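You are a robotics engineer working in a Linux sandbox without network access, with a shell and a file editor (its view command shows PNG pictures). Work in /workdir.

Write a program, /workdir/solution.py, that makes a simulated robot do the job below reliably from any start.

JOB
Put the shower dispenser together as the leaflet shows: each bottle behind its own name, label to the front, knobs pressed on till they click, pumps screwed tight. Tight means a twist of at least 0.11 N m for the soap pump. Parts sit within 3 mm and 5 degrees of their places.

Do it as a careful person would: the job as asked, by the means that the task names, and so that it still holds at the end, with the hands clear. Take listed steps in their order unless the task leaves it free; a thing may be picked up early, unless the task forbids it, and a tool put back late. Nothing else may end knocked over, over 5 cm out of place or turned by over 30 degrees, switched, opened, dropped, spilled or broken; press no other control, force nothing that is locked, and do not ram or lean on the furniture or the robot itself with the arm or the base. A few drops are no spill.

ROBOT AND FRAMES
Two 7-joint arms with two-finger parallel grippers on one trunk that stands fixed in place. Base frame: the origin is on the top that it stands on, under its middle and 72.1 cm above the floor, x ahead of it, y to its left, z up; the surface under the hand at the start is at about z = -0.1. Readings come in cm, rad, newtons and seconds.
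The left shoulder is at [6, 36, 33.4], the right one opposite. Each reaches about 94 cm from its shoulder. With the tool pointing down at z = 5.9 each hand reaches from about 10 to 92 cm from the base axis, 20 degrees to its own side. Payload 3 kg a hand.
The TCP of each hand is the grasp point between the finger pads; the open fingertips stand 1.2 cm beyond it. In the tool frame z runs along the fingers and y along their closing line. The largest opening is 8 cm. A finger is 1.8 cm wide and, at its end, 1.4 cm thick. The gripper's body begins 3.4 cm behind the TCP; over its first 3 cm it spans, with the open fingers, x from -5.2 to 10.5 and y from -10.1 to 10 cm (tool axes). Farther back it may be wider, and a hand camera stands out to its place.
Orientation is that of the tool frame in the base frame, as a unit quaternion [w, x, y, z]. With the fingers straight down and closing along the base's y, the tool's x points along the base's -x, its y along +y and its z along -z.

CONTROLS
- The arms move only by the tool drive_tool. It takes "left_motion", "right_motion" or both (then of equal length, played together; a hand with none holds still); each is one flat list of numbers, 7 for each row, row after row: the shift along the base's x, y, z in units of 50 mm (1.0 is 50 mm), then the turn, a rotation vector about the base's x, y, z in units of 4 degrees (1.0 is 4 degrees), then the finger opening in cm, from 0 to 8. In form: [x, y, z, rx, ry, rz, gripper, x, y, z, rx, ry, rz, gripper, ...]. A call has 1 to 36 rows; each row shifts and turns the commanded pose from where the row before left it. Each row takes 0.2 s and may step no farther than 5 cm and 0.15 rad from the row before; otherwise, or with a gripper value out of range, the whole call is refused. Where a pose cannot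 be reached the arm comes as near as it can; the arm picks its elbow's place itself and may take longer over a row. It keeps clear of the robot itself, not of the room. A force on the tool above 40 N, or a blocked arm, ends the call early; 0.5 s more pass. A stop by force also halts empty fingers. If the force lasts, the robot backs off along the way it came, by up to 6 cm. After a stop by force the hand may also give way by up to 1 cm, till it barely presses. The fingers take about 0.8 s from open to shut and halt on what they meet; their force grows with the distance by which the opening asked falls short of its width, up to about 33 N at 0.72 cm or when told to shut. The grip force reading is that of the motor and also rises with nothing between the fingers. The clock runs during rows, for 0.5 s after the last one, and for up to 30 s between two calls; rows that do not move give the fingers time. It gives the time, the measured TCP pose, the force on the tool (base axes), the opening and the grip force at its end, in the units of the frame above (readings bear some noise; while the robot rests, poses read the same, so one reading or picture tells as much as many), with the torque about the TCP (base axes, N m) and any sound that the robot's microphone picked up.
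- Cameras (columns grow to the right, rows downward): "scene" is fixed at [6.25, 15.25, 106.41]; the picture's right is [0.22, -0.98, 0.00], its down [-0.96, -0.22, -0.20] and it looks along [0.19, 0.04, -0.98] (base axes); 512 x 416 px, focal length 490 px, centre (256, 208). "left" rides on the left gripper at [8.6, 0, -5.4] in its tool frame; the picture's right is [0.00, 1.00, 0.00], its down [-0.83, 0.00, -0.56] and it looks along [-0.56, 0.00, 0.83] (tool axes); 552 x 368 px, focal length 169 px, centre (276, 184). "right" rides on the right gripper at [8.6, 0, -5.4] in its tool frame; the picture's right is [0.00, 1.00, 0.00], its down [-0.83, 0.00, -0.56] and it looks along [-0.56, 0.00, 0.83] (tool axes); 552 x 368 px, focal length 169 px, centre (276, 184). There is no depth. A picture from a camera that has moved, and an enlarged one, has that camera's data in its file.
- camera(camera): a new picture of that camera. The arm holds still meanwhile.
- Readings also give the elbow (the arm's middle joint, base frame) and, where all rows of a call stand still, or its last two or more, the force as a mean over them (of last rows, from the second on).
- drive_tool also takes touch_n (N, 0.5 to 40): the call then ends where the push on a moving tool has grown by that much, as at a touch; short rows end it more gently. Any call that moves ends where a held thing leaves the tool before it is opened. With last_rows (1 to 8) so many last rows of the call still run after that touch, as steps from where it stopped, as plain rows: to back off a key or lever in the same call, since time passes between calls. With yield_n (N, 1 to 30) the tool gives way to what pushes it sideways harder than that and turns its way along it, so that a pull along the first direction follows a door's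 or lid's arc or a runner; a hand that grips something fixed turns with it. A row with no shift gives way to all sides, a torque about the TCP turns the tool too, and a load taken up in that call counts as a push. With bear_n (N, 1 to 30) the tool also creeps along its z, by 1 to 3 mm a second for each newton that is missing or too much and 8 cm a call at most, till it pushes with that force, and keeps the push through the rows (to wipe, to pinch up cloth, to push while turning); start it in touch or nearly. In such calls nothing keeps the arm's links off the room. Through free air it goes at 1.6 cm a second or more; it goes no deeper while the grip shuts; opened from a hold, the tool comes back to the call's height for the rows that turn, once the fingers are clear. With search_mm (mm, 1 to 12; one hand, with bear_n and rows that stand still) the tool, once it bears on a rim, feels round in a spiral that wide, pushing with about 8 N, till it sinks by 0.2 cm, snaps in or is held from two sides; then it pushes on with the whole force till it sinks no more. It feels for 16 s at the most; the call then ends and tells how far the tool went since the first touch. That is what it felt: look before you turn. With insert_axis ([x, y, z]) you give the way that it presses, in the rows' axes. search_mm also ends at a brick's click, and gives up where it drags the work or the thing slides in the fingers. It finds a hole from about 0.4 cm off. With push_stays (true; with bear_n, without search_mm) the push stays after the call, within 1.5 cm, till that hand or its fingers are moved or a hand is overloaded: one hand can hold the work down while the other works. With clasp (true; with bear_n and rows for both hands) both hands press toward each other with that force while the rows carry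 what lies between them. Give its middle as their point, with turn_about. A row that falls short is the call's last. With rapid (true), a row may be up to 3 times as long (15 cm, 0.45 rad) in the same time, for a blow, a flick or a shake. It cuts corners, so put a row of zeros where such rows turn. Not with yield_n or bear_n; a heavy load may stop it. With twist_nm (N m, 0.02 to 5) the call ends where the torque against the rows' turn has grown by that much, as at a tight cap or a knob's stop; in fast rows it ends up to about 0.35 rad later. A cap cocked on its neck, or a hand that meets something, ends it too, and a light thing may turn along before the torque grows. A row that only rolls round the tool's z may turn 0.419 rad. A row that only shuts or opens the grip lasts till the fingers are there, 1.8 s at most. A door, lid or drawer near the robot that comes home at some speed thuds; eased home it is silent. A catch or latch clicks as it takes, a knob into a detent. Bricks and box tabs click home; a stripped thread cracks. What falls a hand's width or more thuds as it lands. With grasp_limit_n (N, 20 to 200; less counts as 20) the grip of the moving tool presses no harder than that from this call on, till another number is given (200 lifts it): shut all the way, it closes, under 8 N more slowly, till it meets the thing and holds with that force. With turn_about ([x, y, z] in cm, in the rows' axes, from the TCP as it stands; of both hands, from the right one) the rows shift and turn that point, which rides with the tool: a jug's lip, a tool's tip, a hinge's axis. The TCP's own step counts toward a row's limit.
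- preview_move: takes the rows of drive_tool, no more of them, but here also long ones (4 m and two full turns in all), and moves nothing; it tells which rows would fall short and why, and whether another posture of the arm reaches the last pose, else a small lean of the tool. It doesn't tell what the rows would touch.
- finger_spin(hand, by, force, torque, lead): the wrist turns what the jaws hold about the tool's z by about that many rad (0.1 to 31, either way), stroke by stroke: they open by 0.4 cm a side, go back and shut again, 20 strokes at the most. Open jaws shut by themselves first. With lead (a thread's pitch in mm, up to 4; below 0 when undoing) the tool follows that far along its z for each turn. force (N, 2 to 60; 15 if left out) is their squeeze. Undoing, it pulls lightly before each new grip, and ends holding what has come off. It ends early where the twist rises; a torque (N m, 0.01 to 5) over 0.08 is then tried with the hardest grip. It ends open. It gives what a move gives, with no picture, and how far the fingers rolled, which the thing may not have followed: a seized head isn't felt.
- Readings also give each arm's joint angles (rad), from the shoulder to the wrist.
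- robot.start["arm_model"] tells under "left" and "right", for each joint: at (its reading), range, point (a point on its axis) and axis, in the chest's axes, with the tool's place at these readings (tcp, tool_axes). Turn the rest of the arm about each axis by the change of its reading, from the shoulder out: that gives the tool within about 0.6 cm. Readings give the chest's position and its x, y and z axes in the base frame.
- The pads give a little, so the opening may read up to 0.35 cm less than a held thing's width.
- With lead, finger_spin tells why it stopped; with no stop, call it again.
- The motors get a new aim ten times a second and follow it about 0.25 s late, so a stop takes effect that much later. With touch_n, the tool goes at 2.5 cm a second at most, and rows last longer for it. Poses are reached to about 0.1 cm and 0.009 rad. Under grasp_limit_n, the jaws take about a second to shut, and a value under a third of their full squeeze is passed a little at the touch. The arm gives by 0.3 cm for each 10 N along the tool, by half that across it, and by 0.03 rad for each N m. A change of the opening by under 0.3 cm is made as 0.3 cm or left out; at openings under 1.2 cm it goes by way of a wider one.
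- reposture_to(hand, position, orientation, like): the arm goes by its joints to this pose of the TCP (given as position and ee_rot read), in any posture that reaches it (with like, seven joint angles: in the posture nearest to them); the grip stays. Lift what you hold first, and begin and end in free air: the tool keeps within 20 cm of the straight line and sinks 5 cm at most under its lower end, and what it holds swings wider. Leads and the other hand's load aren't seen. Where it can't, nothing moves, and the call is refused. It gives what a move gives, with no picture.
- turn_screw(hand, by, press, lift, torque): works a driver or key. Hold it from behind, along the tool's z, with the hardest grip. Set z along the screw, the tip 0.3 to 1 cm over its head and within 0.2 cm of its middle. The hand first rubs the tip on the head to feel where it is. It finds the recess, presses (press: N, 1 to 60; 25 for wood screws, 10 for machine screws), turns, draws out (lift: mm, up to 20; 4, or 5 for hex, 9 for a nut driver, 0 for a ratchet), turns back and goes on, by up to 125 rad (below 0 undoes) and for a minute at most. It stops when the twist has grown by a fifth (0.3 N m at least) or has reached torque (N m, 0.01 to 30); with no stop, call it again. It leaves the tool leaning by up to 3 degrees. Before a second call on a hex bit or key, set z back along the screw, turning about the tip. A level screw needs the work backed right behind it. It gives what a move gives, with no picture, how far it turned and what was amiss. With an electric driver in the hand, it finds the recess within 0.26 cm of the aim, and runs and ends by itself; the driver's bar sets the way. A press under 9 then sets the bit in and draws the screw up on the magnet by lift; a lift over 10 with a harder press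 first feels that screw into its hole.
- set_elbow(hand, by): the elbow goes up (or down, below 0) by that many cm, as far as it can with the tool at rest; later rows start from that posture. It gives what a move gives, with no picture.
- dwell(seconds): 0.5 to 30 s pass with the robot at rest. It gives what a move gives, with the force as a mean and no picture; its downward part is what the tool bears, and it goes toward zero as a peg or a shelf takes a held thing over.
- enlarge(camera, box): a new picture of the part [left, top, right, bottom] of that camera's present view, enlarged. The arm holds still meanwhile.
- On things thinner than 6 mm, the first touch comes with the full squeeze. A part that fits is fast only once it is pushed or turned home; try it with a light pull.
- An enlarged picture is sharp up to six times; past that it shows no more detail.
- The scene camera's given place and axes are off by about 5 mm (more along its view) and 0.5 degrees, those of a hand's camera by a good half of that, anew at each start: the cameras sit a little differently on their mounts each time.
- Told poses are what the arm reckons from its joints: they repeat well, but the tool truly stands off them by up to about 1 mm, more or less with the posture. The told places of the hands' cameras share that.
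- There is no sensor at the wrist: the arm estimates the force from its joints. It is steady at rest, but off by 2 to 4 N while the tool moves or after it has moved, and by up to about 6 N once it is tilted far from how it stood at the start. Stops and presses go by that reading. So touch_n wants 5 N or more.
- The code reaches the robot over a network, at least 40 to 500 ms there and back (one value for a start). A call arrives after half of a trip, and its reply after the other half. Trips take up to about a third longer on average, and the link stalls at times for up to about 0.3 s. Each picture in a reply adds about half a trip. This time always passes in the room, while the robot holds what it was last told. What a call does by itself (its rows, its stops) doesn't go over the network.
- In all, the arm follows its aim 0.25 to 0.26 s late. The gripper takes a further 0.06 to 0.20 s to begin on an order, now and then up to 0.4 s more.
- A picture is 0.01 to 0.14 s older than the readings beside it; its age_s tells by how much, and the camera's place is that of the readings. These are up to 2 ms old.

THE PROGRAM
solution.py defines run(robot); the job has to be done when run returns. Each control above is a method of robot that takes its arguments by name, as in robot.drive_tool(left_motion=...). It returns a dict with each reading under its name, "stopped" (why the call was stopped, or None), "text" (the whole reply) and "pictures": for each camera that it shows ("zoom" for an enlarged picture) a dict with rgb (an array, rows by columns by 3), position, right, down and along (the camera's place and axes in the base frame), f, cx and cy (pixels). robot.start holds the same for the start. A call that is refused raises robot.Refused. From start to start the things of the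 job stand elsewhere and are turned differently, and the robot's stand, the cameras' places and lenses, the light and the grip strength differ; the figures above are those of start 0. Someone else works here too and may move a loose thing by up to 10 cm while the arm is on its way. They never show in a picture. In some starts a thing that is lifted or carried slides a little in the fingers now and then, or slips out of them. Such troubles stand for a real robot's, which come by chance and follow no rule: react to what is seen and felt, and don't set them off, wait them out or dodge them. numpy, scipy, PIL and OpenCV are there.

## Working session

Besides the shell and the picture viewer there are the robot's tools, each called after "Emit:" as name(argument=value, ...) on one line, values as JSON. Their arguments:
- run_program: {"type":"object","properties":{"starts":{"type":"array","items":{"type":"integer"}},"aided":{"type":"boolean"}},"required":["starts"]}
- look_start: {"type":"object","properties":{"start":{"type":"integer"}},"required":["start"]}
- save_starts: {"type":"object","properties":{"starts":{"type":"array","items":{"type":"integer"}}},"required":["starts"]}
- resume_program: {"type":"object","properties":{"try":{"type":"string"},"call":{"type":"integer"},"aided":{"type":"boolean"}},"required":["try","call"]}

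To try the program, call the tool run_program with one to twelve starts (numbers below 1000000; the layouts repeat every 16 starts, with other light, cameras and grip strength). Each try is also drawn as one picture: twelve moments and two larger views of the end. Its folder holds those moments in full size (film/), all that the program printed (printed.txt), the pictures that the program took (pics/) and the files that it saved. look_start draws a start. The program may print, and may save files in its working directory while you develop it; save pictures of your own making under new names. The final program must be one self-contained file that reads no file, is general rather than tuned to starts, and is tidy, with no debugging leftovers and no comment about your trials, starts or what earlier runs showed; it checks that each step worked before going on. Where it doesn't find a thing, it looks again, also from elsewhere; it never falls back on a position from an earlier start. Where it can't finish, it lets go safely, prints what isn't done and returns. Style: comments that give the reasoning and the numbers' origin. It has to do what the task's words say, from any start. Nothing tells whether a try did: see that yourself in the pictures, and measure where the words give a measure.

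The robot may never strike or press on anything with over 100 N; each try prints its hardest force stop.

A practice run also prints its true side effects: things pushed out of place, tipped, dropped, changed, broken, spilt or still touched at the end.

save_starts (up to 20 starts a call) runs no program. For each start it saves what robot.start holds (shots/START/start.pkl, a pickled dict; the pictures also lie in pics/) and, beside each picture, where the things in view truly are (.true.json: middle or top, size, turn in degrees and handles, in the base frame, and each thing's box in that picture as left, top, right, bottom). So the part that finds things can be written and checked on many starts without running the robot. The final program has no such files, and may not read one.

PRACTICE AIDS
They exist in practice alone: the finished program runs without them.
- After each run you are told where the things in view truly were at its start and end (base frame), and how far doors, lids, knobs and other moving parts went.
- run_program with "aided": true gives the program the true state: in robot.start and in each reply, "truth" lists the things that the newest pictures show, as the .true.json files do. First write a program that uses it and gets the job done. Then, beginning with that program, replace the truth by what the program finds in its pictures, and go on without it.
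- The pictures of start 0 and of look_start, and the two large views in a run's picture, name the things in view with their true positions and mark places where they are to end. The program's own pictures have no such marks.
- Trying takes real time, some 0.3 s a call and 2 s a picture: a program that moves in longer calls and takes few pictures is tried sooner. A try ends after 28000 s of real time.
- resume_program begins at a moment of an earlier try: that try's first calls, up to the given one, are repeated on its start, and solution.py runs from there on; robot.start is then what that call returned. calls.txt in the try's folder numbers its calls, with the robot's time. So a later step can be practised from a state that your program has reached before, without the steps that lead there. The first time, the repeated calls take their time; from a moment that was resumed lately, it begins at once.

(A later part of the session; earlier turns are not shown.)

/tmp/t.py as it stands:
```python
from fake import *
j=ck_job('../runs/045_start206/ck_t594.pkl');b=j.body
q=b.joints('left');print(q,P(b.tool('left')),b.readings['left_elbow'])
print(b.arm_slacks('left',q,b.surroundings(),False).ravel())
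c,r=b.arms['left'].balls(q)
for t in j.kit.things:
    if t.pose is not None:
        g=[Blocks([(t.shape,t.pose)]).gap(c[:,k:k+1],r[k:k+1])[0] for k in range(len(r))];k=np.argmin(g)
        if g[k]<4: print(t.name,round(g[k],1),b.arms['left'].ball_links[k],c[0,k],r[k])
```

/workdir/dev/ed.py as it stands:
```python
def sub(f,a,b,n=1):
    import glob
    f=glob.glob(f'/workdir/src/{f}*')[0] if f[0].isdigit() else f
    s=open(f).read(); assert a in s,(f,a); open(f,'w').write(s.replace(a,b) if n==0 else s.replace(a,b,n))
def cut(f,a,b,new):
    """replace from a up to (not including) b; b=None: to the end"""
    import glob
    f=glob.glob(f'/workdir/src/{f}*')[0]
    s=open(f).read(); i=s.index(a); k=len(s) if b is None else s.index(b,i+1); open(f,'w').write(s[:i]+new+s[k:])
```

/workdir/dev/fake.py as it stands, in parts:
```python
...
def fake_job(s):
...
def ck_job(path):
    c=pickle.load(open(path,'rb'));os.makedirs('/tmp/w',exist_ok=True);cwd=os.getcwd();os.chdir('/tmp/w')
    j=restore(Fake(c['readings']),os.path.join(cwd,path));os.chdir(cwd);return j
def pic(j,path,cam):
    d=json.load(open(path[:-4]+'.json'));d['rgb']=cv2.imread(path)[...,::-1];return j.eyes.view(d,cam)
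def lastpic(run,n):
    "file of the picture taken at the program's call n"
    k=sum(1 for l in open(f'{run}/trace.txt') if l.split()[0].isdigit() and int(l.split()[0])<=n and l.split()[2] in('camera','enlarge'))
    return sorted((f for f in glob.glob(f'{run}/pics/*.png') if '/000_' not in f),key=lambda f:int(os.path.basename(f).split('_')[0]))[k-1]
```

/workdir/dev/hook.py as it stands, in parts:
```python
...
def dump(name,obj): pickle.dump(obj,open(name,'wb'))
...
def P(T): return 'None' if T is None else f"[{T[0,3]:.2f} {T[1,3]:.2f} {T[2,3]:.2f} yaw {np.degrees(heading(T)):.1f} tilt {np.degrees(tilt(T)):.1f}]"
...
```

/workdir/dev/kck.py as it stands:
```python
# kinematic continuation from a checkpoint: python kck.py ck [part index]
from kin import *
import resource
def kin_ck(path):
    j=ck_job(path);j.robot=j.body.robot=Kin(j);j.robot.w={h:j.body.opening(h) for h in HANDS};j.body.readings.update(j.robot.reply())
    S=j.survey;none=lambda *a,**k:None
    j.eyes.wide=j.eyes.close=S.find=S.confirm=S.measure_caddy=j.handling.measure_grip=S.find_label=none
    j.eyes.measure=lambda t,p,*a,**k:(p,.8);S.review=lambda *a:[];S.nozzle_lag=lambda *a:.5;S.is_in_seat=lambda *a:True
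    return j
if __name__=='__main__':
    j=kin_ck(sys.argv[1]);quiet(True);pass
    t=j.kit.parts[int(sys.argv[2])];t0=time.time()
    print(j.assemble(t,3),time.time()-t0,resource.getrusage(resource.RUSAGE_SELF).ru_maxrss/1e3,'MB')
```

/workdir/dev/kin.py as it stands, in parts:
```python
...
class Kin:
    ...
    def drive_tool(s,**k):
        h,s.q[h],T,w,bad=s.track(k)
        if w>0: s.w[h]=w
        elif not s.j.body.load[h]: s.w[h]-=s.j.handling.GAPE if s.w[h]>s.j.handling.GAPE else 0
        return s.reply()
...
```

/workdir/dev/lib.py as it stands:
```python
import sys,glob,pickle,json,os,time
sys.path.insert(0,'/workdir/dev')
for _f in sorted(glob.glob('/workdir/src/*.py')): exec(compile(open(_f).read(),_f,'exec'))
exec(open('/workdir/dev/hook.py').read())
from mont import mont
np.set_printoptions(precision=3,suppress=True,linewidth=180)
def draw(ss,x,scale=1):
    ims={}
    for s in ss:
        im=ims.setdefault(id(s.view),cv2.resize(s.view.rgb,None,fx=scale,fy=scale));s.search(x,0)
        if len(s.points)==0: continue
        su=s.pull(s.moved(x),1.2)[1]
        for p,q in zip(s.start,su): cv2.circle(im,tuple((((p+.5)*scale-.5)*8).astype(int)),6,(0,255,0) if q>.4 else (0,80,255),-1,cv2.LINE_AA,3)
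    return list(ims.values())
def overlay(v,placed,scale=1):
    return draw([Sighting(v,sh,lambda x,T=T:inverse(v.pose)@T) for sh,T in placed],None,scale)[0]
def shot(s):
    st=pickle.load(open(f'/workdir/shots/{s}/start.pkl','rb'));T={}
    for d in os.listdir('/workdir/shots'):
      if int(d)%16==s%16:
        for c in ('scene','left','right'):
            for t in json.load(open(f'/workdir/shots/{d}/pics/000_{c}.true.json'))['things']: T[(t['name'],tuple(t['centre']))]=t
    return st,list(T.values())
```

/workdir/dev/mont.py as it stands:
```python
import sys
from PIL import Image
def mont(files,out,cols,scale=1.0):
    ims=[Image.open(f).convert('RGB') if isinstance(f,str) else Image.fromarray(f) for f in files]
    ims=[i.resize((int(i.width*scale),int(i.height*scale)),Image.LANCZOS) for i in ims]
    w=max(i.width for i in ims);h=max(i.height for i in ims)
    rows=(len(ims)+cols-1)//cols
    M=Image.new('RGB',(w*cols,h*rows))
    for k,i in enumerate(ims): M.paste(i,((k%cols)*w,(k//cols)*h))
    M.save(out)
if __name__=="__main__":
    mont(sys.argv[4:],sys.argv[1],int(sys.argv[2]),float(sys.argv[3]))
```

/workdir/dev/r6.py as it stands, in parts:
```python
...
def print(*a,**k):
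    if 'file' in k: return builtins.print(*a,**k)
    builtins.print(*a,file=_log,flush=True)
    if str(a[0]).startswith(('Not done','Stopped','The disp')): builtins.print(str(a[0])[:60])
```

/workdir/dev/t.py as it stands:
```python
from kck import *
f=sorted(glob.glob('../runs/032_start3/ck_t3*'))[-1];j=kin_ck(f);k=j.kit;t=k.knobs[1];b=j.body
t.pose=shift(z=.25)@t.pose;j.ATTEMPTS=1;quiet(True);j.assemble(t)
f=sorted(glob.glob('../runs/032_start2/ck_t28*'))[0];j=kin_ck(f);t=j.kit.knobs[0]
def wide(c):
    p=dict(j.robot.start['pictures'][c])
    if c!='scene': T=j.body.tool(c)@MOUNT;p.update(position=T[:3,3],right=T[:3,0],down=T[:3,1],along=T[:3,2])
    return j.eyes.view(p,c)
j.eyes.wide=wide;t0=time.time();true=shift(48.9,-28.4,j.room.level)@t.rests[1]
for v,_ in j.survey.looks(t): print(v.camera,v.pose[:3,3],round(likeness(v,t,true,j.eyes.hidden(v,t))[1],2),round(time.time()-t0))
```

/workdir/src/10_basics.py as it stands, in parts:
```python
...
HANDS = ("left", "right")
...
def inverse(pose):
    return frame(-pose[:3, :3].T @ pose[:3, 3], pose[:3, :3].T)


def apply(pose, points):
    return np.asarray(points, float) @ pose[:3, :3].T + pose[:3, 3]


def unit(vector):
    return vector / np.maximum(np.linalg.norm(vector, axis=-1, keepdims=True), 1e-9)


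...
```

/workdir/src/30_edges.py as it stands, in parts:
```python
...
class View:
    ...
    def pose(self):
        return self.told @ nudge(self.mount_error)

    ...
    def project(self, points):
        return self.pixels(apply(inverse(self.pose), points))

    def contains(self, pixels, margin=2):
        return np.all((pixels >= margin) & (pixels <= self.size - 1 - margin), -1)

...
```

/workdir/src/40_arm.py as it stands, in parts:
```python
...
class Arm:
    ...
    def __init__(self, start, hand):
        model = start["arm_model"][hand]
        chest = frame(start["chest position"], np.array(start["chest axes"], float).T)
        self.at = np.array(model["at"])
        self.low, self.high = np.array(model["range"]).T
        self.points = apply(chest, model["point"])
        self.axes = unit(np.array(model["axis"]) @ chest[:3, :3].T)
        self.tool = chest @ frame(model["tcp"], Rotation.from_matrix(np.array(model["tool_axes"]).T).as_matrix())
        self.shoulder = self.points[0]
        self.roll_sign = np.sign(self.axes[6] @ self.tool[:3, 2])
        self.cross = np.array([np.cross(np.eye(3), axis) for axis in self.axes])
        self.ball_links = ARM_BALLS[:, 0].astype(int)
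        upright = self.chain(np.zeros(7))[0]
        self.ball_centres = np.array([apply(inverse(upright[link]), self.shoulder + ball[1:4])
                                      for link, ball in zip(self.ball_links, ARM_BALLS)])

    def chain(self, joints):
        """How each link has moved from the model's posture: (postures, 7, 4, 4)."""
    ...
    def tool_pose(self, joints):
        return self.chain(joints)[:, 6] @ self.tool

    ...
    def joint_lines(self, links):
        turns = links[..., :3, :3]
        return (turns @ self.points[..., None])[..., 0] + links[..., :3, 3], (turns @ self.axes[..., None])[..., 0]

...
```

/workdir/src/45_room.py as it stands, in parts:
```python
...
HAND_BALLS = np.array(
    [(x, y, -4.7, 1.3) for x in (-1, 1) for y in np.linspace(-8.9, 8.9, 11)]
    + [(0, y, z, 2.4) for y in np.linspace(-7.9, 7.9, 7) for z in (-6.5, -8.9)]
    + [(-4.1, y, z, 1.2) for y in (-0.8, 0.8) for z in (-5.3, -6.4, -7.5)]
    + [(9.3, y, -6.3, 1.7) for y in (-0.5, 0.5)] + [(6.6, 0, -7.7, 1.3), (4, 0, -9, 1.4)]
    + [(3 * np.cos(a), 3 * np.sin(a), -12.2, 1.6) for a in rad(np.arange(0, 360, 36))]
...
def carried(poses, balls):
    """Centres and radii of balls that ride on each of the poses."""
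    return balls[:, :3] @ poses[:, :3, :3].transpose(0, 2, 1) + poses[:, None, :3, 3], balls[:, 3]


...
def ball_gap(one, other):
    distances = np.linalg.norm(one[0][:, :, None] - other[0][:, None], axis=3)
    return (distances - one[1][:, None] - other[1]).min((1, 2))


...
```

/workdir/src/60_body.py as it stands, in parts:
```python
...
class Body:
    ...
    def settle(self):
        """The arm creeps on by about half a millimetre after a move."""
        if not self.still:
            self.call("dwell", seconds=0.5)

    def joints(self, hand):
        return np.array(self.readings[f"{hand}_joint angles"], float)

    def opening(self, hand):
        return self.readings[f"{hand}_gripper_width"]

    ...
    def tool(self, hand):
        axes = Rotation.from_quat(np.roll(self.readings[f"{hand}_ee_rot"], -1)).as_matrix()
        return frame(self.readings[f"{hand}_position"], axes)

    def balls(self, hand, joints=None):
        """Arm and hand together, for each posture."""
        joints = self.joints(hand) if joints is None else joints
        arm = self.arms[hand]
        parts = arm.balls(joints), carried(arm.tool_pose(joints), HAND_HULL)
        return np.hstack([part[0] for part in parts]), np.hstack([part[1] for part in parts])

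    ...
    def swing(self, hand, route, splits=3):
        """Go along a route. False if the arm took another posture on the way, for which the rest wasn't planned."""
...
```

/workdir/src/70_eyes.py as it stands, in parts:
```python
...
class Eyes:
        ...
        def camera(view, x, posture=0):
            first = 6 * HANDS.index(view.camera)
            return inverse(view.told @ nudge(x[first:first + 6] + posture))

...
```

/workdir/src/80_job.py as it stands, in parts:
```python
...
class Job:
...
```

```bash
cd /workdir && sed -n 1,44p src/45_room.py; ls runs/045_start206/pics | grep scene | tr '\n' ' '; sed -n 655,665p runs/045_start206/trace.txt | cut -c1-200; cd dev; python - <<'EOF'
from fake import *
print(lastpic('../runs/045_start206',588))
EOF
```

```text
# ---------------------------------------------------------------------------
# What is in the way
# ---------------------------------------------------------------------------

# Balls (link, x, y, z, radius) that cover an arm of this make, from its shoulder, all joints at zero.
ARM_BALLS = np.array([
    (0, 0, -7.5, 0, 6), (0, 0, -2, 0, 6.5), (1, 0, 2, 0, 6.5), (1, 0, 7.5, 0, 6), (1, 0, 3, 7, 6.5),
    (1, 0, 0, 13, 6.2), (1, 0, 0, 18, 6), (2, 0, 0, 22, 6), (2, 3, 2, 27, 6), (2, 8.2, 6, 31.6, 5.6),
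    (2, 8.2, 2, 31.6, 5.8), (3, 8.2, -2, 31.6, 5.8), (3, 8.2, -6, 31.6, 5.6), (3, 2, -1, 37, 6),
    (3, 0, 0, 42, 6), (4, 0, 0, 48, 6), (4, 0, 4.5, 52, 5), (4, 0, 8, 57, 3.6), (4, 0, 9, 62, 3.6),
    (4, 0, 8, 70, 5.4), (4, 0, 3, 70, 5.4), (5, 0, -1, 70, 5.4), (5, -8.8, 0, 65.5, 5.2),
    (5, -8.8, 0, 71, 4.9), (6, -8.8, 0, 75.8, 4.6)])
# The same for the hand (x, y, z, radius in the tool frame): the body's underside, its bulk, the plug on
# its back, the camera with its strut, and the wrist's rim with its side grip and cable.
HAND_BALLS = np.array(
    [(x, y, -4.7, 1.3) for x in (-1, 1) for y in np.linspace(-8.9, 8.9, 11)]
    + [(0, y, z, 2.4) for y in np.linspace(-7.9, 7.9, 7) for z in (-6.5, -8.9)]
    + [(-4.1, y, z, 1.2) for y in (-0.8, 0.8) for z in (-5.3, -6.4, -7.5)]
    + [(9.3, y, -6.3, 1.7) for y in (-0.5, 0.5)] + [(6.6, 0, -7.7, 1.3), (4, 0, -9, 1.4)]
    + [(3 * np.cos(a), 3 * np.sin(a), -12.2, 1.6) for a in rad(np.arange(0, 360, 36))]
    + [(x, -6.8, -12.7, 2.1) for x in (-1.7, 1.7)] + [(0, 8.5, -11.5, 2)])
HAND_HULL = np.array([(0, y, -7, 4.5) for y in (-6.5, 0, 6.5)] + [(8, 0, -6.5, 3.5), (0, -5, -12, 4.5)]
                     + [(0, y, -1.5, 3.5) for y in (-3, 3)])
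FINGER_BALLS = np.array([(x, y, z, 0.45) for x in (-0.62, 0.62) for y in (0.45, 0.95) for z in (0.75, 0)]
                        + [(x, y, z, 0.7) for x in (-0.45, 0.45) for y, z in ((1.3, -1), (1.9, -1.9), (2.1, -2.9))])
# The robot's own fixed parts: the arms' feet and first links, and the scene camera's foot and boom.
FOOT = Shape([rounded(11.4, 9.5, 7, [(0, 0), (0, 5)]) - (4.1, 0, 0),
              rounded(10, 7.2, 7, [(0, 0), (0, 14)]) - (3.3, 0, 0), lathe([(6.2, 0), (6.2, 37)])], 9)
PLATE = Shape([box(-17, 9.5, -10.5, 10.5, -0.5, 0)], 30)
STAND = Shape([lathe([(6, 0), (6, 6)]), box(-12, 5, -3.5, 3.5, 0, 12.5)], 9)
CLAMP = Shape([lathe([(8, 0), (8, 14)])], 9)
BOOM = Shape([lathe([(2.6, 0), (2.6, 100)])], 50)
BOOM_POSE = shift(-0.8, 0, 8) @ spin(y=rad(-12))


class Blocks:
    """Shapes as round-cornered blocks, for measuring distances."""

    def __init__(self, placed):
        rows = []
        for shape, pose in placed:
            for solid in shape.solids:
                middle, half = (solid.max(0) + solid.min(0)) / 2, np.ptp(solid, axis=0) / 2
                radius = (half[:2].sum() - np.abs(solid - middle)[:, :2].sum(1).max()) / (2 - np.sqrt(2))
000_scene.json 000_scene.png 074_scene.json 074_scene.png 124_scene.json 124_scene.png 509_scene.json 509_scene.png 588_scene.json 588_scene.png 621_scene.json 621_scene.png 688_scene.json 688_scene.png 735_scene.json 735_scene.png 780_scene.json 780_scene.png 825_scene.json 825_scene.png 874_scene.json 874_scene.png 937_scene.json 937_scene.png    TRUTH soap pump [49.6, -42.5, 25.2] 136.0 18
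584 None preview_move {'left_motion': ([0.03, -0.06, 0.05, 0.13, -0.11, -0.03], 16, 0.0)} -> None F None M None w None None every row is in reach
585 1056.4 drive_tool {'left_motion': ([-6.61, -0.85, -8.4, 9.18, -15.43, -5.25], 5, 0.0), 'touch_n': 12.0} -> [42.98, -43.44, 20.23] F [-0.6, -2.4, -0.5] M [0.16, -0.26, 0.24] w 3.22 29.8 
   TRUTH soap pump [44.0, -42.9, 17.0] 131.0 0
586 1057.7 dwell {'seconds': 0.5} -> [54.84, -53.79, 47.96] F [1.7, 0.6, 0.4] M [-0.2, 0.15, -0.01] w 8.01 0.2 
587 None enlarge {'camera': 'left', 'box': [147, 212, 381, 368]} -> None F None M None w None None 
588 None enlarge {'camera': 'left', 'box': [154, 184, 352, 316]} -> None F None M None w None None 
589 1059.8 drive_tool {'left_motion': ([-0.2, 0.02, -0.11, 0.16, -0.01, -0.14], 3, 0.0)} -> [42.79, -43.44, 20.12] F [0.1, -1.0, -1.4] M [0.25, -0.38, 0.18] w 3.22 30.0 
590 1061.0 drive_tool {'left_motion': ([0.0, 0.02, 0.01, -0.26, -0.0, -0.13], 3, 0.0)} -> [42.78, -43.44, 20.09] F [0.6, -1.1, -1.6] M [0.13, -0.34, 0.26] w 3.22 29.7 
591 1062.3 drive_tool {'left_motion': ([0.01, 0.02, 0.04, 0.25, -0.03, -0.08], 3, 0.0)} -> [42.78, -43.44, 20.1] F [0.6, -1.0, -1.6] M [0.14, -0.35, 0.25] w 3.22 29.7 
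592 1065.0 drive_tool {'left_motion': ([0.0, 0.0, -2.47, 0.0, 0.0, 0.0], 9, 0.0), 'touch_n': 7.0} -> [42.77, -43.34, 17.69] F [-0.7, -1.5, -0.4] M [0.11, -0.41, 0.37] w 3.22 30.0 
../runs/045_start206/pics/660_zoom.png
```

```bash
cd /workdir/dev; cat >> /tmp/t.py <<'EOF'
print(b.joints('right'),ball_gap(b.balls('left'),b.balls('right')))
print(np.c_[b.arms['left'].ball_links,c[0],r][13:])
for t in j.kit.things: print(t.name,P(t.pose))
EOF
PYTHONPATH=$PYTHONPATH:. python /tmp/t.py | tail -27; cat r1.py
```

```text
[28.818 11.458  3.084  5.7    1.622  3.7   -0.134  4.583  5.    42.156 26.585]
[-0.368 -0.133  0.017  1.843  0.002  1.429  0.   ] [4.146]
[[  3.      9.131  -4.79   33.98    6.   ]
 [  3.     11.927  -9.488  33.657   6.   ]
 [  4.     15.772 -13.421  31.258   6.   ]
 [  4.     18.981 -17.886  33.71    5.   ]
 [  4.     22.686 -22.598  34.861   3.6  ]
 [  4.     26.031 -26.285  33.76    3.6  ]
 [  4.     31.008 -31.12   29.656   5.4  ]
 [  4.     30.289 -29.072  25.151   5.4  ]
 [  5.     29.711 -27.432  21.549   5.4  ]
 [  5.     21.475 -32.987  21.45    5.2  ]
 [  5.     26.098 -35.352  19.636   4.9  ]
 [  6.     30.126 -37.432  18.058   4.6  ]]
leaflet [60.13 -3.03 0.00 yaw -89.9 tilt 0.0]
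caddy [30.27 -16.54 -0.16 yaw -78.1 tilt 0.0]
rack [43.01 -43.57 -0.24 yaw -84.6 tilt 0.0]
drip dish [27.48 -17.13 0.64 yaw 101.9 tilt 0.0]
shampoo bottle [31.06 -9.42 0.65 yaw -78.1 tilt 0.0]
conditioner bottle [32.47 -16.08 0.65 yaw -78.1 tilt 0.0]
body wash bottle [33.87 -22.73 0.65 yaw -78.1 tilt 0.0]
locking bar [32.46 -16.08 9.65 yaw 101.9 tilt 0.0]
first knob [30.23 -5.51 10.45 yaw -168.1 tilt 0.0]
second knob [34.70 -26.64 10.45 yaw -48.1 tilt 0.0]
first pump [31.06 -9.42 10.74 yaw -79.2 tilt 0.0]
second pump [42.93 -43.96 11.93 yaw 131.0 tilt 0.7]
third pump [43.78 -50.53 9.14 yaw -86.1 tilt 0.0]
def run(robot):
    j=restore(robot,'/workdir/runs/039_start101/ck_9.pkl');b=j.body;k=j.kit
    p=k.pumps[2];k.put(p,k.free_seats(p)[0]@shift(z=-.6));p.done=True;p.turned=12.6
    b.asked={h:8. for h in HANDS};b.trail={h:[] for h in HANDS};b.catches=1
    j.secure_knobs(k.pumps[1])
    j.clear_hands();print([x.done for x in k.parts],b.catches)
```

```bash
cd /workdir && cat > solution.py <<'EOF'
import cv2,numpy as np
def run(robot):
    p=robot.enlarge(camera='scene',box=[200,140,456,348])['pictures']['zoom']['rgb'];cv2.imwrite('a.png',p[...,::-1])
    print([l for l in robot.start['text'].split('\n') if 'truth' not in l and 'joint ang' in l])
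    robot.drive_tool(right_motion=[0,0,-.1,0,0,-1,8]*0+[0,0,-.2,0,1,0,8]*12)
    p=robot.camera(camera='right')['pictures']['right']['rgb'];cv2.imwrite('b.png',p[...,::-1])
EOF
sed -n 592,596p runs/045_start206/calls.txt
```

```text
592 1065.0 s drive_tool
593 1067.8 s drive_tool
594 1069.2 s drive_tool
595 1072.7 s drive_tool
596 1075.1 s drive_tool
```

Emit:
resume_program(try="045_start206", call=594, aided=true)

```text
start 206: the program ran to its end; ended at 1061 s after 3 calls; force stops 0; side effects: sd bottle2 is still touched; picture: runs/046_start206/film.png
truly, at the start (base frame, cm): dispenser caddy middle [30.4, -16.5, 5.7], turned -78.0 degrees; drip dish middle [24.1, -45.7, 0.4], turned -70.0 degrees; shampoo bottle middle [12.2, 6.1, 5.6], turned -87.0 degrees; conditioner bottle middle [24.3, 13.7, 5.6], turned -66.0 degrees; body wash bottle middle [13.9, -4.0, 5.6], turned -85.0 degrees; locking bar middle [37.1, 14.0, 1.0], turned -80.0 degrees; lock knob middle [30.3, -32.2, 0.7], turned -77.0 degrees; lock knob middle [34.7, -49.1, 0.7], turned -88.0 degrees; soap pump middle [41.5, -36.7, 6.9], turned -85.0 degrees; soap pump middle [42.1, -43.6, 6.9], turned -85.0 degrees; soap pump middle [42.8, -50.6, 6.9], turned -85.0 degrees; leaflet middle [60.3, -3.1, 12.9], turned -90.0 degrees
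truly, at the end (base frame, cm): dispenser caddy middle [30.3, -16.5, 5.7], turned -78.0 degrees; drip dish middle [27.5, -17.2, 1.5], turned 102.0 degrees; shampoo bottle middle [31.2, -9.4, 6.4], turned -80.0 degrees; conditioner bottle middle [32.5, -16.1, 6.4], turned -79.0 degrees; body wash bottle middle [34.0, -22.7, 6.4], turned -78.0 degrees; locking bar middle [32.5, -16.0, 9.9], turned -78.0 degrees; lock knob middle [34.8, -26.6, 11.5], turned -121.0 degrees; lock knob middle [30.3, -5.5, 11.3], turned 106.0 degrees; soap pump middle [30.2, -9.6, 8.4], turned -79.0 degrees; soap pump middle [31.6, -16.2, 10.0], turned -79.0 degrees; soap pump middle [42.8, -50.6, 6.9], turned -85.0 degrees; leaflet middle [60.3, -3.1, 12.9], turned -90.0 degrees
['left_joint angles: [1.665, 1.403, -0.948, 1.018, -0.691, 0.316, -1.258]', 'right_joint angles: [-0.396, -0.133, 0.044, 1.841, 0.009, 1.429, -0.007]']
```

```bash
cd /workdir && python dev/mont.py /tmp/m.png 2 1 runs/046_start206/a.png runs/046_start206/b.png
```

```text
(no output)
```

View /tmp/m.png

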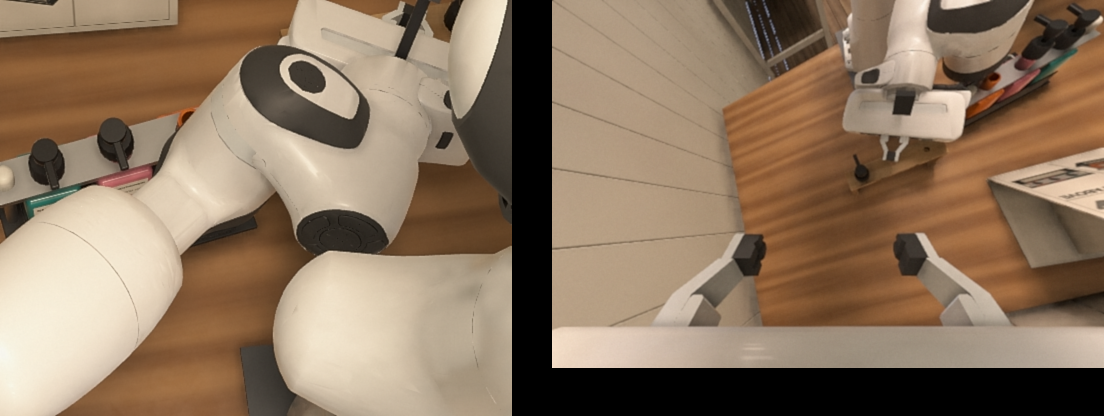

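```bash
cd /workdir/dev; ls ../runs/046_start206/pics | tail; cat > armov.py <<'EOF'
from fake import *
j=ck_job('../runs/045_start206/ck_t594.pkl');b=j.body
b.readings['left_joint angles']=[1.665, 1.403, -0.948, 1.018, -0.691, 0.316, -1.258]
COL={2:(255,0,0),3:(0,160,0),4:(0,0,255),5:(255,0,255),6:(0,200,200)}
def draw(v,hand,s=1):
    im=cv2.resize(v.rgb,None,fx=s,fy=s);c,r=b.arms[hand].balls(b.joints(hand))
    for p,q,l in zip(c[0],r,b.arms[hand].ball_links):
        d=p-v.pose[:3,3];u=unit(np.cross(d,[0.1,1,.2]));w=unit(np.cross(d,u));a=np.linspace(0,6.28,30)[:,None]
        if l>1: cv2.polylines(im,[(v.project(p+q*(np.cos(a)*u+np.sin(a)*w))*s).astype(np.int32)],True,COL[l],1,cv2.LINE_AA)
    return im[...,::-1]
fs=sorted(glob.glob('../runs/046_start206/pics/*.png'),key=lambda f:int(os.path.basename(f).split('_')[0]))
cv2.imwrite('/tmp/a.png',draw(pic(j,[f for f in fs if 'zoom' in f][-1],'scene'),'left'))
cv2.imwrite('/tmp/b.png',draw(pic(j,[f for f in fs if 'right' in f][-1],'right'),'left',2.2)[:416,550:])
EOF
python armov.py; python mont.py /tmp/m.png 2 1 /tmp/a.png /tmp/b.png
```

```text
650_zoom.json
650_zoom.png
653_right.json
653_right.png
```

View /tmp/m.png

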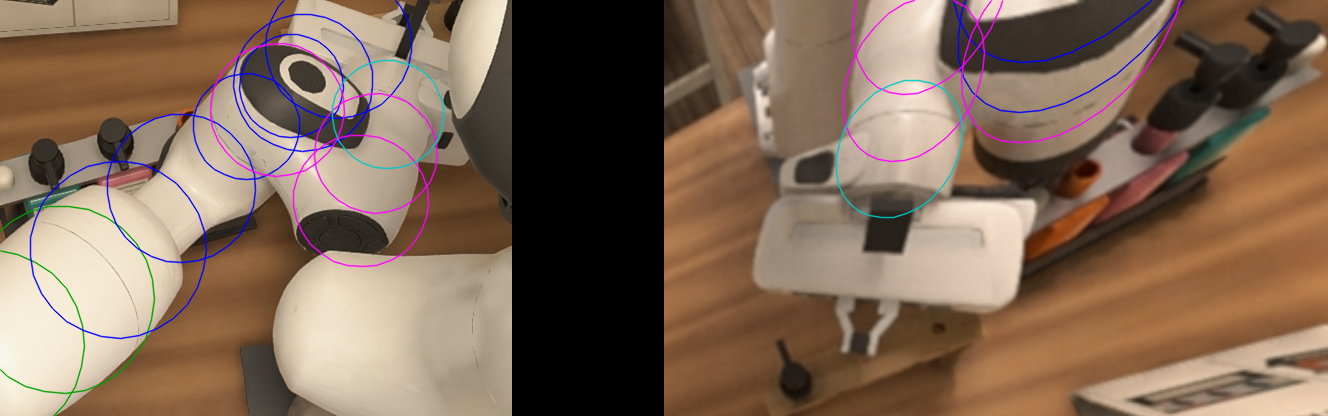

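```bash
cd /workdir/dev; cat > /workdir/solution.py <<'EOF'
import cv2,numpy as np,pickle,sys
sys.path.insert(0,'/workdir/dev')
from lib import *
def run(robot):
    j=Job(robot);b=j.body;out=[]
    def snap(*cams):
        b.settle()
        for c in cams:
            p=robot.camera(camera=c)['pictures'][c];out.append((c,p,b.joints('left'),b.joints('right'),b.opening('left')))
    def go(h,q):
        try: b.swing(h,[np.array(q,float)])
        except Exception as e: print(h,q,e)
    go('left',[-.2,-.3,0,2.2,0,1.2,0]);snap('scene')
    go('right',[.6,0,0,1.9,0,1.2,0]);snap('scene')
    go('right',[.6,0,0,1.9,1.4,1.2,0]);snap('scene','right')
    go('right',[.6,0,0,1.9,-1.4,1.2,0]);snap('scene','right')
    go('right',[0,0,0,1.9,0,1.2,0]);go('left',[-.6,0,0,1.9,0,1.2,0]);snap('scene')
    go('left',[-.6,0,0,1.9,1.4,1.2,0]);snap('scene','left')
    go('left',[-.6,0,0,1.9,-1.4,1.2,0]);snap('scene','left')
    pickle.dump(({k:v for k,v in robot.start.items() if k!='truth'},out),open('arm.pkl','wb'))
EOF
python - <<'EOF'
from fake import *
j=fake_job(2);b=j.body
print(b.joints('left'),b.joints('right'),P(j.room.table))
for h,q in (('left',[-.2,-.3,0,2.2,0,1.2,0]),('left',[.2,-.3,0,2.2,0,1.2,0]),('right',[.6,0,0,1.9,0,1.2,0]),('right',[.6,0,0,1.9,1.4,1.2,0]),('left',[-.6,0,0,1.9,0,1.2,0]),('left',[.6,0,0,1.9,0,1.2,0]),('left',[.6,0,0,1.9,1.4,1.2,0])):
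    print(h,q,P(b.arms[h].tool_pose(q)[0]))
for h in HANDS:
    a=b.arms[h];p,x=a.joint_lines(a.chain(np.zeros(7)));print(h,np.c_[p[0]-a.shoulder,x[0],a.low,a.high],a.tool_pose(np.zeros(7))[0])
EOF
```

```text
[ 0.679  0.401  0.08   1.607 -0.035  1.133  0.768] [ 0.08  -0.848 -0.349  2.813 -0.284  1.161 -0.042] [77.30 -17.33 0.00 yaw 5.0 tilt 0.0]
left [-0.2, -0.3, 0, 2.2, 0, 1.2, 0] [52.26 45.38 41.12 yaw -168.5 tilt 177.6]
left [0.2, -0.3, 0, 2.2, 0, 1.2, 0] [52.25 26.62 41.12 yaw 168.5 tilt 177.6]
right [0.6, 0, 0, 1.9, 0, 1.2, 0] [52.96 -3.86 40.10 yaw -145.6 tilt 177.6]
right [0.6, 0, 0, 1.9, 1.4, 1.2, 0] [47.57 11.68 52.75 yaw -167.2 tilt 105.5]
left [-0.6, 0, 0, 1.9, 0, 1.2, 0] [52.97 68.13 40.10 yaw -145.6 tilt 177.6]
left [0.6, 0, 0, 1.9, 0, 1.2, 0] [52.96 3.87 40.10 yaw 145.6 tilt 177.6]
left [0.6, 0, 0, 1.9, 1.4, 1.2, 0] [47.57 -11.67 52.76 yaw 167.2 tilt 105.5]
left [[ 0.     0.     0.     0.     0.    -1.    -2.862  2.862]
 [ 0.     0.     0.    -0.     1.     0.    -1.728  1.728]
 [ 0.006  0.001 31.603 -0.    -0.    -1.    -2.862  2.862]
 [ 8.256 -0.003 31.601  0.     1.     0.     0.105  3.037]
 [ 0.005 -0.001 69.997  0.    -0.    -1.    -2.862  2.862]
 [ 0.005 -0.001 69.997  0.     1.    -0.    -0.576  3.124]
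 [-8.788 -0.001 80.702 -0.    -0.    -1.    -3.648  2.077]] [[  1.     -0.      0.     -2.8  ]
 [  0.      1.      0.     36.002]
 [ -0.     -0.      1.    124.122]
 [  0.      0.      0.      1.   ]]
right [[ 0.     0.     0.     0.     0.     1.    -2.862  2.862]
 [-0.     0.     0.     0.     1.    -0.    -1.728  1.728]
 [-0.002  0.005 31.603 -0.     0.     1.    -2.862  2.862]
 [ 8.25   0.    31.608  0.     1.    -0.     0.105  3.037]
 [-0.001  0.002 70.012  0.     0.     1.    -2.862  2.862]
 [-0.001  0.002 70.012  0.     1.    -0.    -0.576  3.124]
 [-8.798  0.007 80.713  0.     0.     1.    -3.648  2.077]] [[  1.      0.      0.     -2.811]
 [ -0.      1.      0.    -35.986]
 [ -0.     -0.      1.    124.133]
 [  0.      0.      0.      1.   ]]
```

```bash
cd /workdir/dev; cat > armov2.py <<'EOF'
from fake import *
COL={0:(0,0,0),1:(120,120,0),2:(255,0,0),3:(0,160,0),4:(0,0,255),5:(255,0,255),6:(0,200,200)}
def draw(j,v,s=1):
    im=cv2.resize(v.rgb,None,fx=s,fy=s);b=j.body
    for hand in HANDS:
      c,r=b.arms[hand].balls(b.joints(hand))
      for p,q,l in zip(c[0],r,b.arms[hand].ball_links):
        d=p-v.pose[:3,3];u=unit(np.cross(d,[0.1,1,.2]));w=unit(np.cross(d,u));a=np.linspace(0,6.28,30)[:,None]
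        if apply(inverse(v.pose),p)[2]>q+3: cv2.polylines(im,[(v.project(p+q*(np.cos(a)*u+np.sin(a)*w))*s).astype(np.int32)],True,COL[l],1,cv2.LINE_AA)
    return im[...,::-1]
if __name__=='__main__':
  for k,s in enumerate((0,2)):
    j=fake_job(s);cv2.imwrite(f'/tmp/a{k}.png',draw(j,[v for v in j.survey.first if v.camera=='scene'][0],1.2))
EOF
python armov2.py; python mont.py /tmp/m.png 2 1 /tmp/a0.png /tmp/a1.png
```

```text
(no output)
```

View /tmp/m.png

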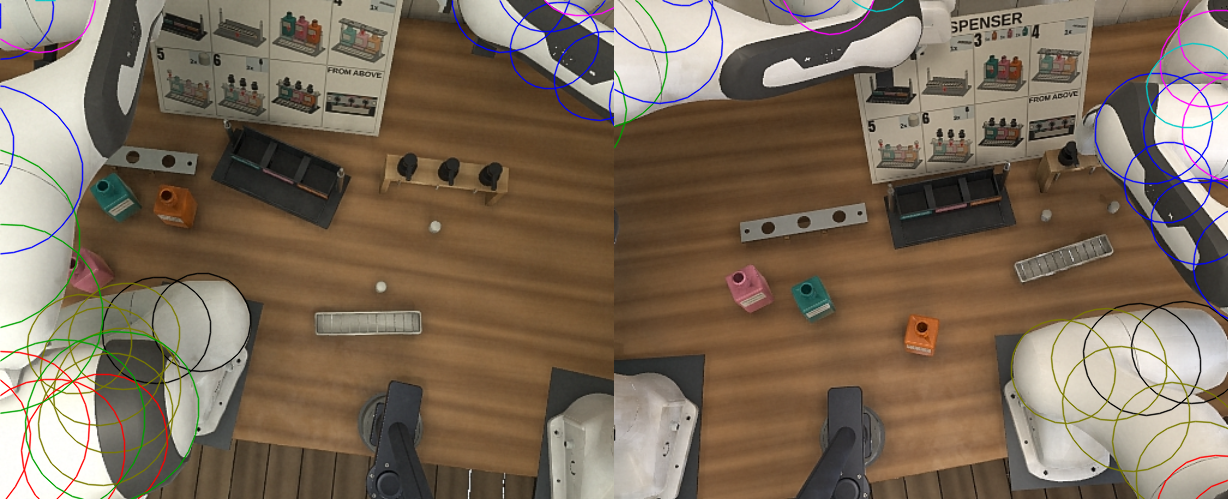

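```bash
cd /workdir/dev; python - <<'EOF'
from ed import *
sub('40','''        self.ball_centres = np.array([apply(inverse(upright[link]), self.shoulder + ball[1:4])
''','''        mirror = (1, -1 if hand == "left" else 1, 1)
        self.ball_centres = np.array([apply(inverse(upright[link]), self.shoulder + ball[1:4] * mirror)
''')
sub('45','''that cover an arm of this make, from its shoulder, all joints at zero.
''','''that cover the right arm, from its shoulder, all joints at zero.
# The left arm is its mirror image.
''')
EOF
cat > armov.py <<'EOF'
from armov2 import *
def hands(j,v,im,s,hand):
    b=j.body;im=np.ascontiguousarray(im);c,r=carried(b.arms[hand].tool_pose(b.joints(hand)),HAND_BALLS[-3:])
    for p,q,col in zip(c[0],r,[(0,0,255)]*2+[(0,200,0)]):
        d=p-v.pose[:3,3];u=unit(np.cross(d,[0.1,1,.2]));w=unit(np.cross(d,u));a=np.linspace(0,6.28,30)[:,None]
        cv2.polylines(im,[(v.project(p+q*(np.cos(a)*u+np.sin(a)*w))*s).astype(np.int32)],True,col,2,cv2.LINE_AA)
    return im
j=ck_job('../runs/045_start206/ck_t594.pkl');b=j.body
b.readings['left_joint angles']=[1.665, 1.403, -0.948, 1.018, -0.691, 0.316, -1.258]
v=pic(j,'../runs/046_start206/pics/653_right.png','right');b.readings['right_joint angles']=[-2,0,0,1,0,1,0]
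cv2.imwrite('/tmp/a0.png',hands(j,v,draw(j,v,2.2),2.2,'left')[:416,550:])
k=1
for hand in HANDS:
  best=[]
  for s in range(16):
    j=fake_job(s)
    for v in j.survey.first:
        p=apply(j.body.tool(hand),(0,0,-12))
        if v.camera!=hand and apply(inverse(v.pose),p)[2]>5 and v.contains(v.project(p),5): best.append((np.linalg.norm((v.project(p)-v.centre)/v.size),s,v.camera))
  print(hand,sorted(best)[:3])
  if best:
    _,s,c=min(best);j=fake_job(s);v=[v for v in j.survey.first if v.camera==c][0];cv2.imwrite(f'/tmp/a{k}.png',hands(j,v,draw(j,v,1.25),1.25,hand)[:416]);k+=1
EOF
rm -f /tmp/a?.png; python armov.py; python mont.py /tmp/m.png 2 1 /tmp/a?.png
```

```text
left [(np.float64(0.35265776966608037), 10, 'scene'), (np.float64(0.4175710684280621), 15, 'scene'), (np.float64(0.45068040879564075), 13, 'scene')]
right [(np.float64(0.34163099604742936), 10, 'scene'), (np.float64(0.3912268872097279), 15, 'scene'), (np.float64(0.5142727589520811), 2, 'scene')]
```

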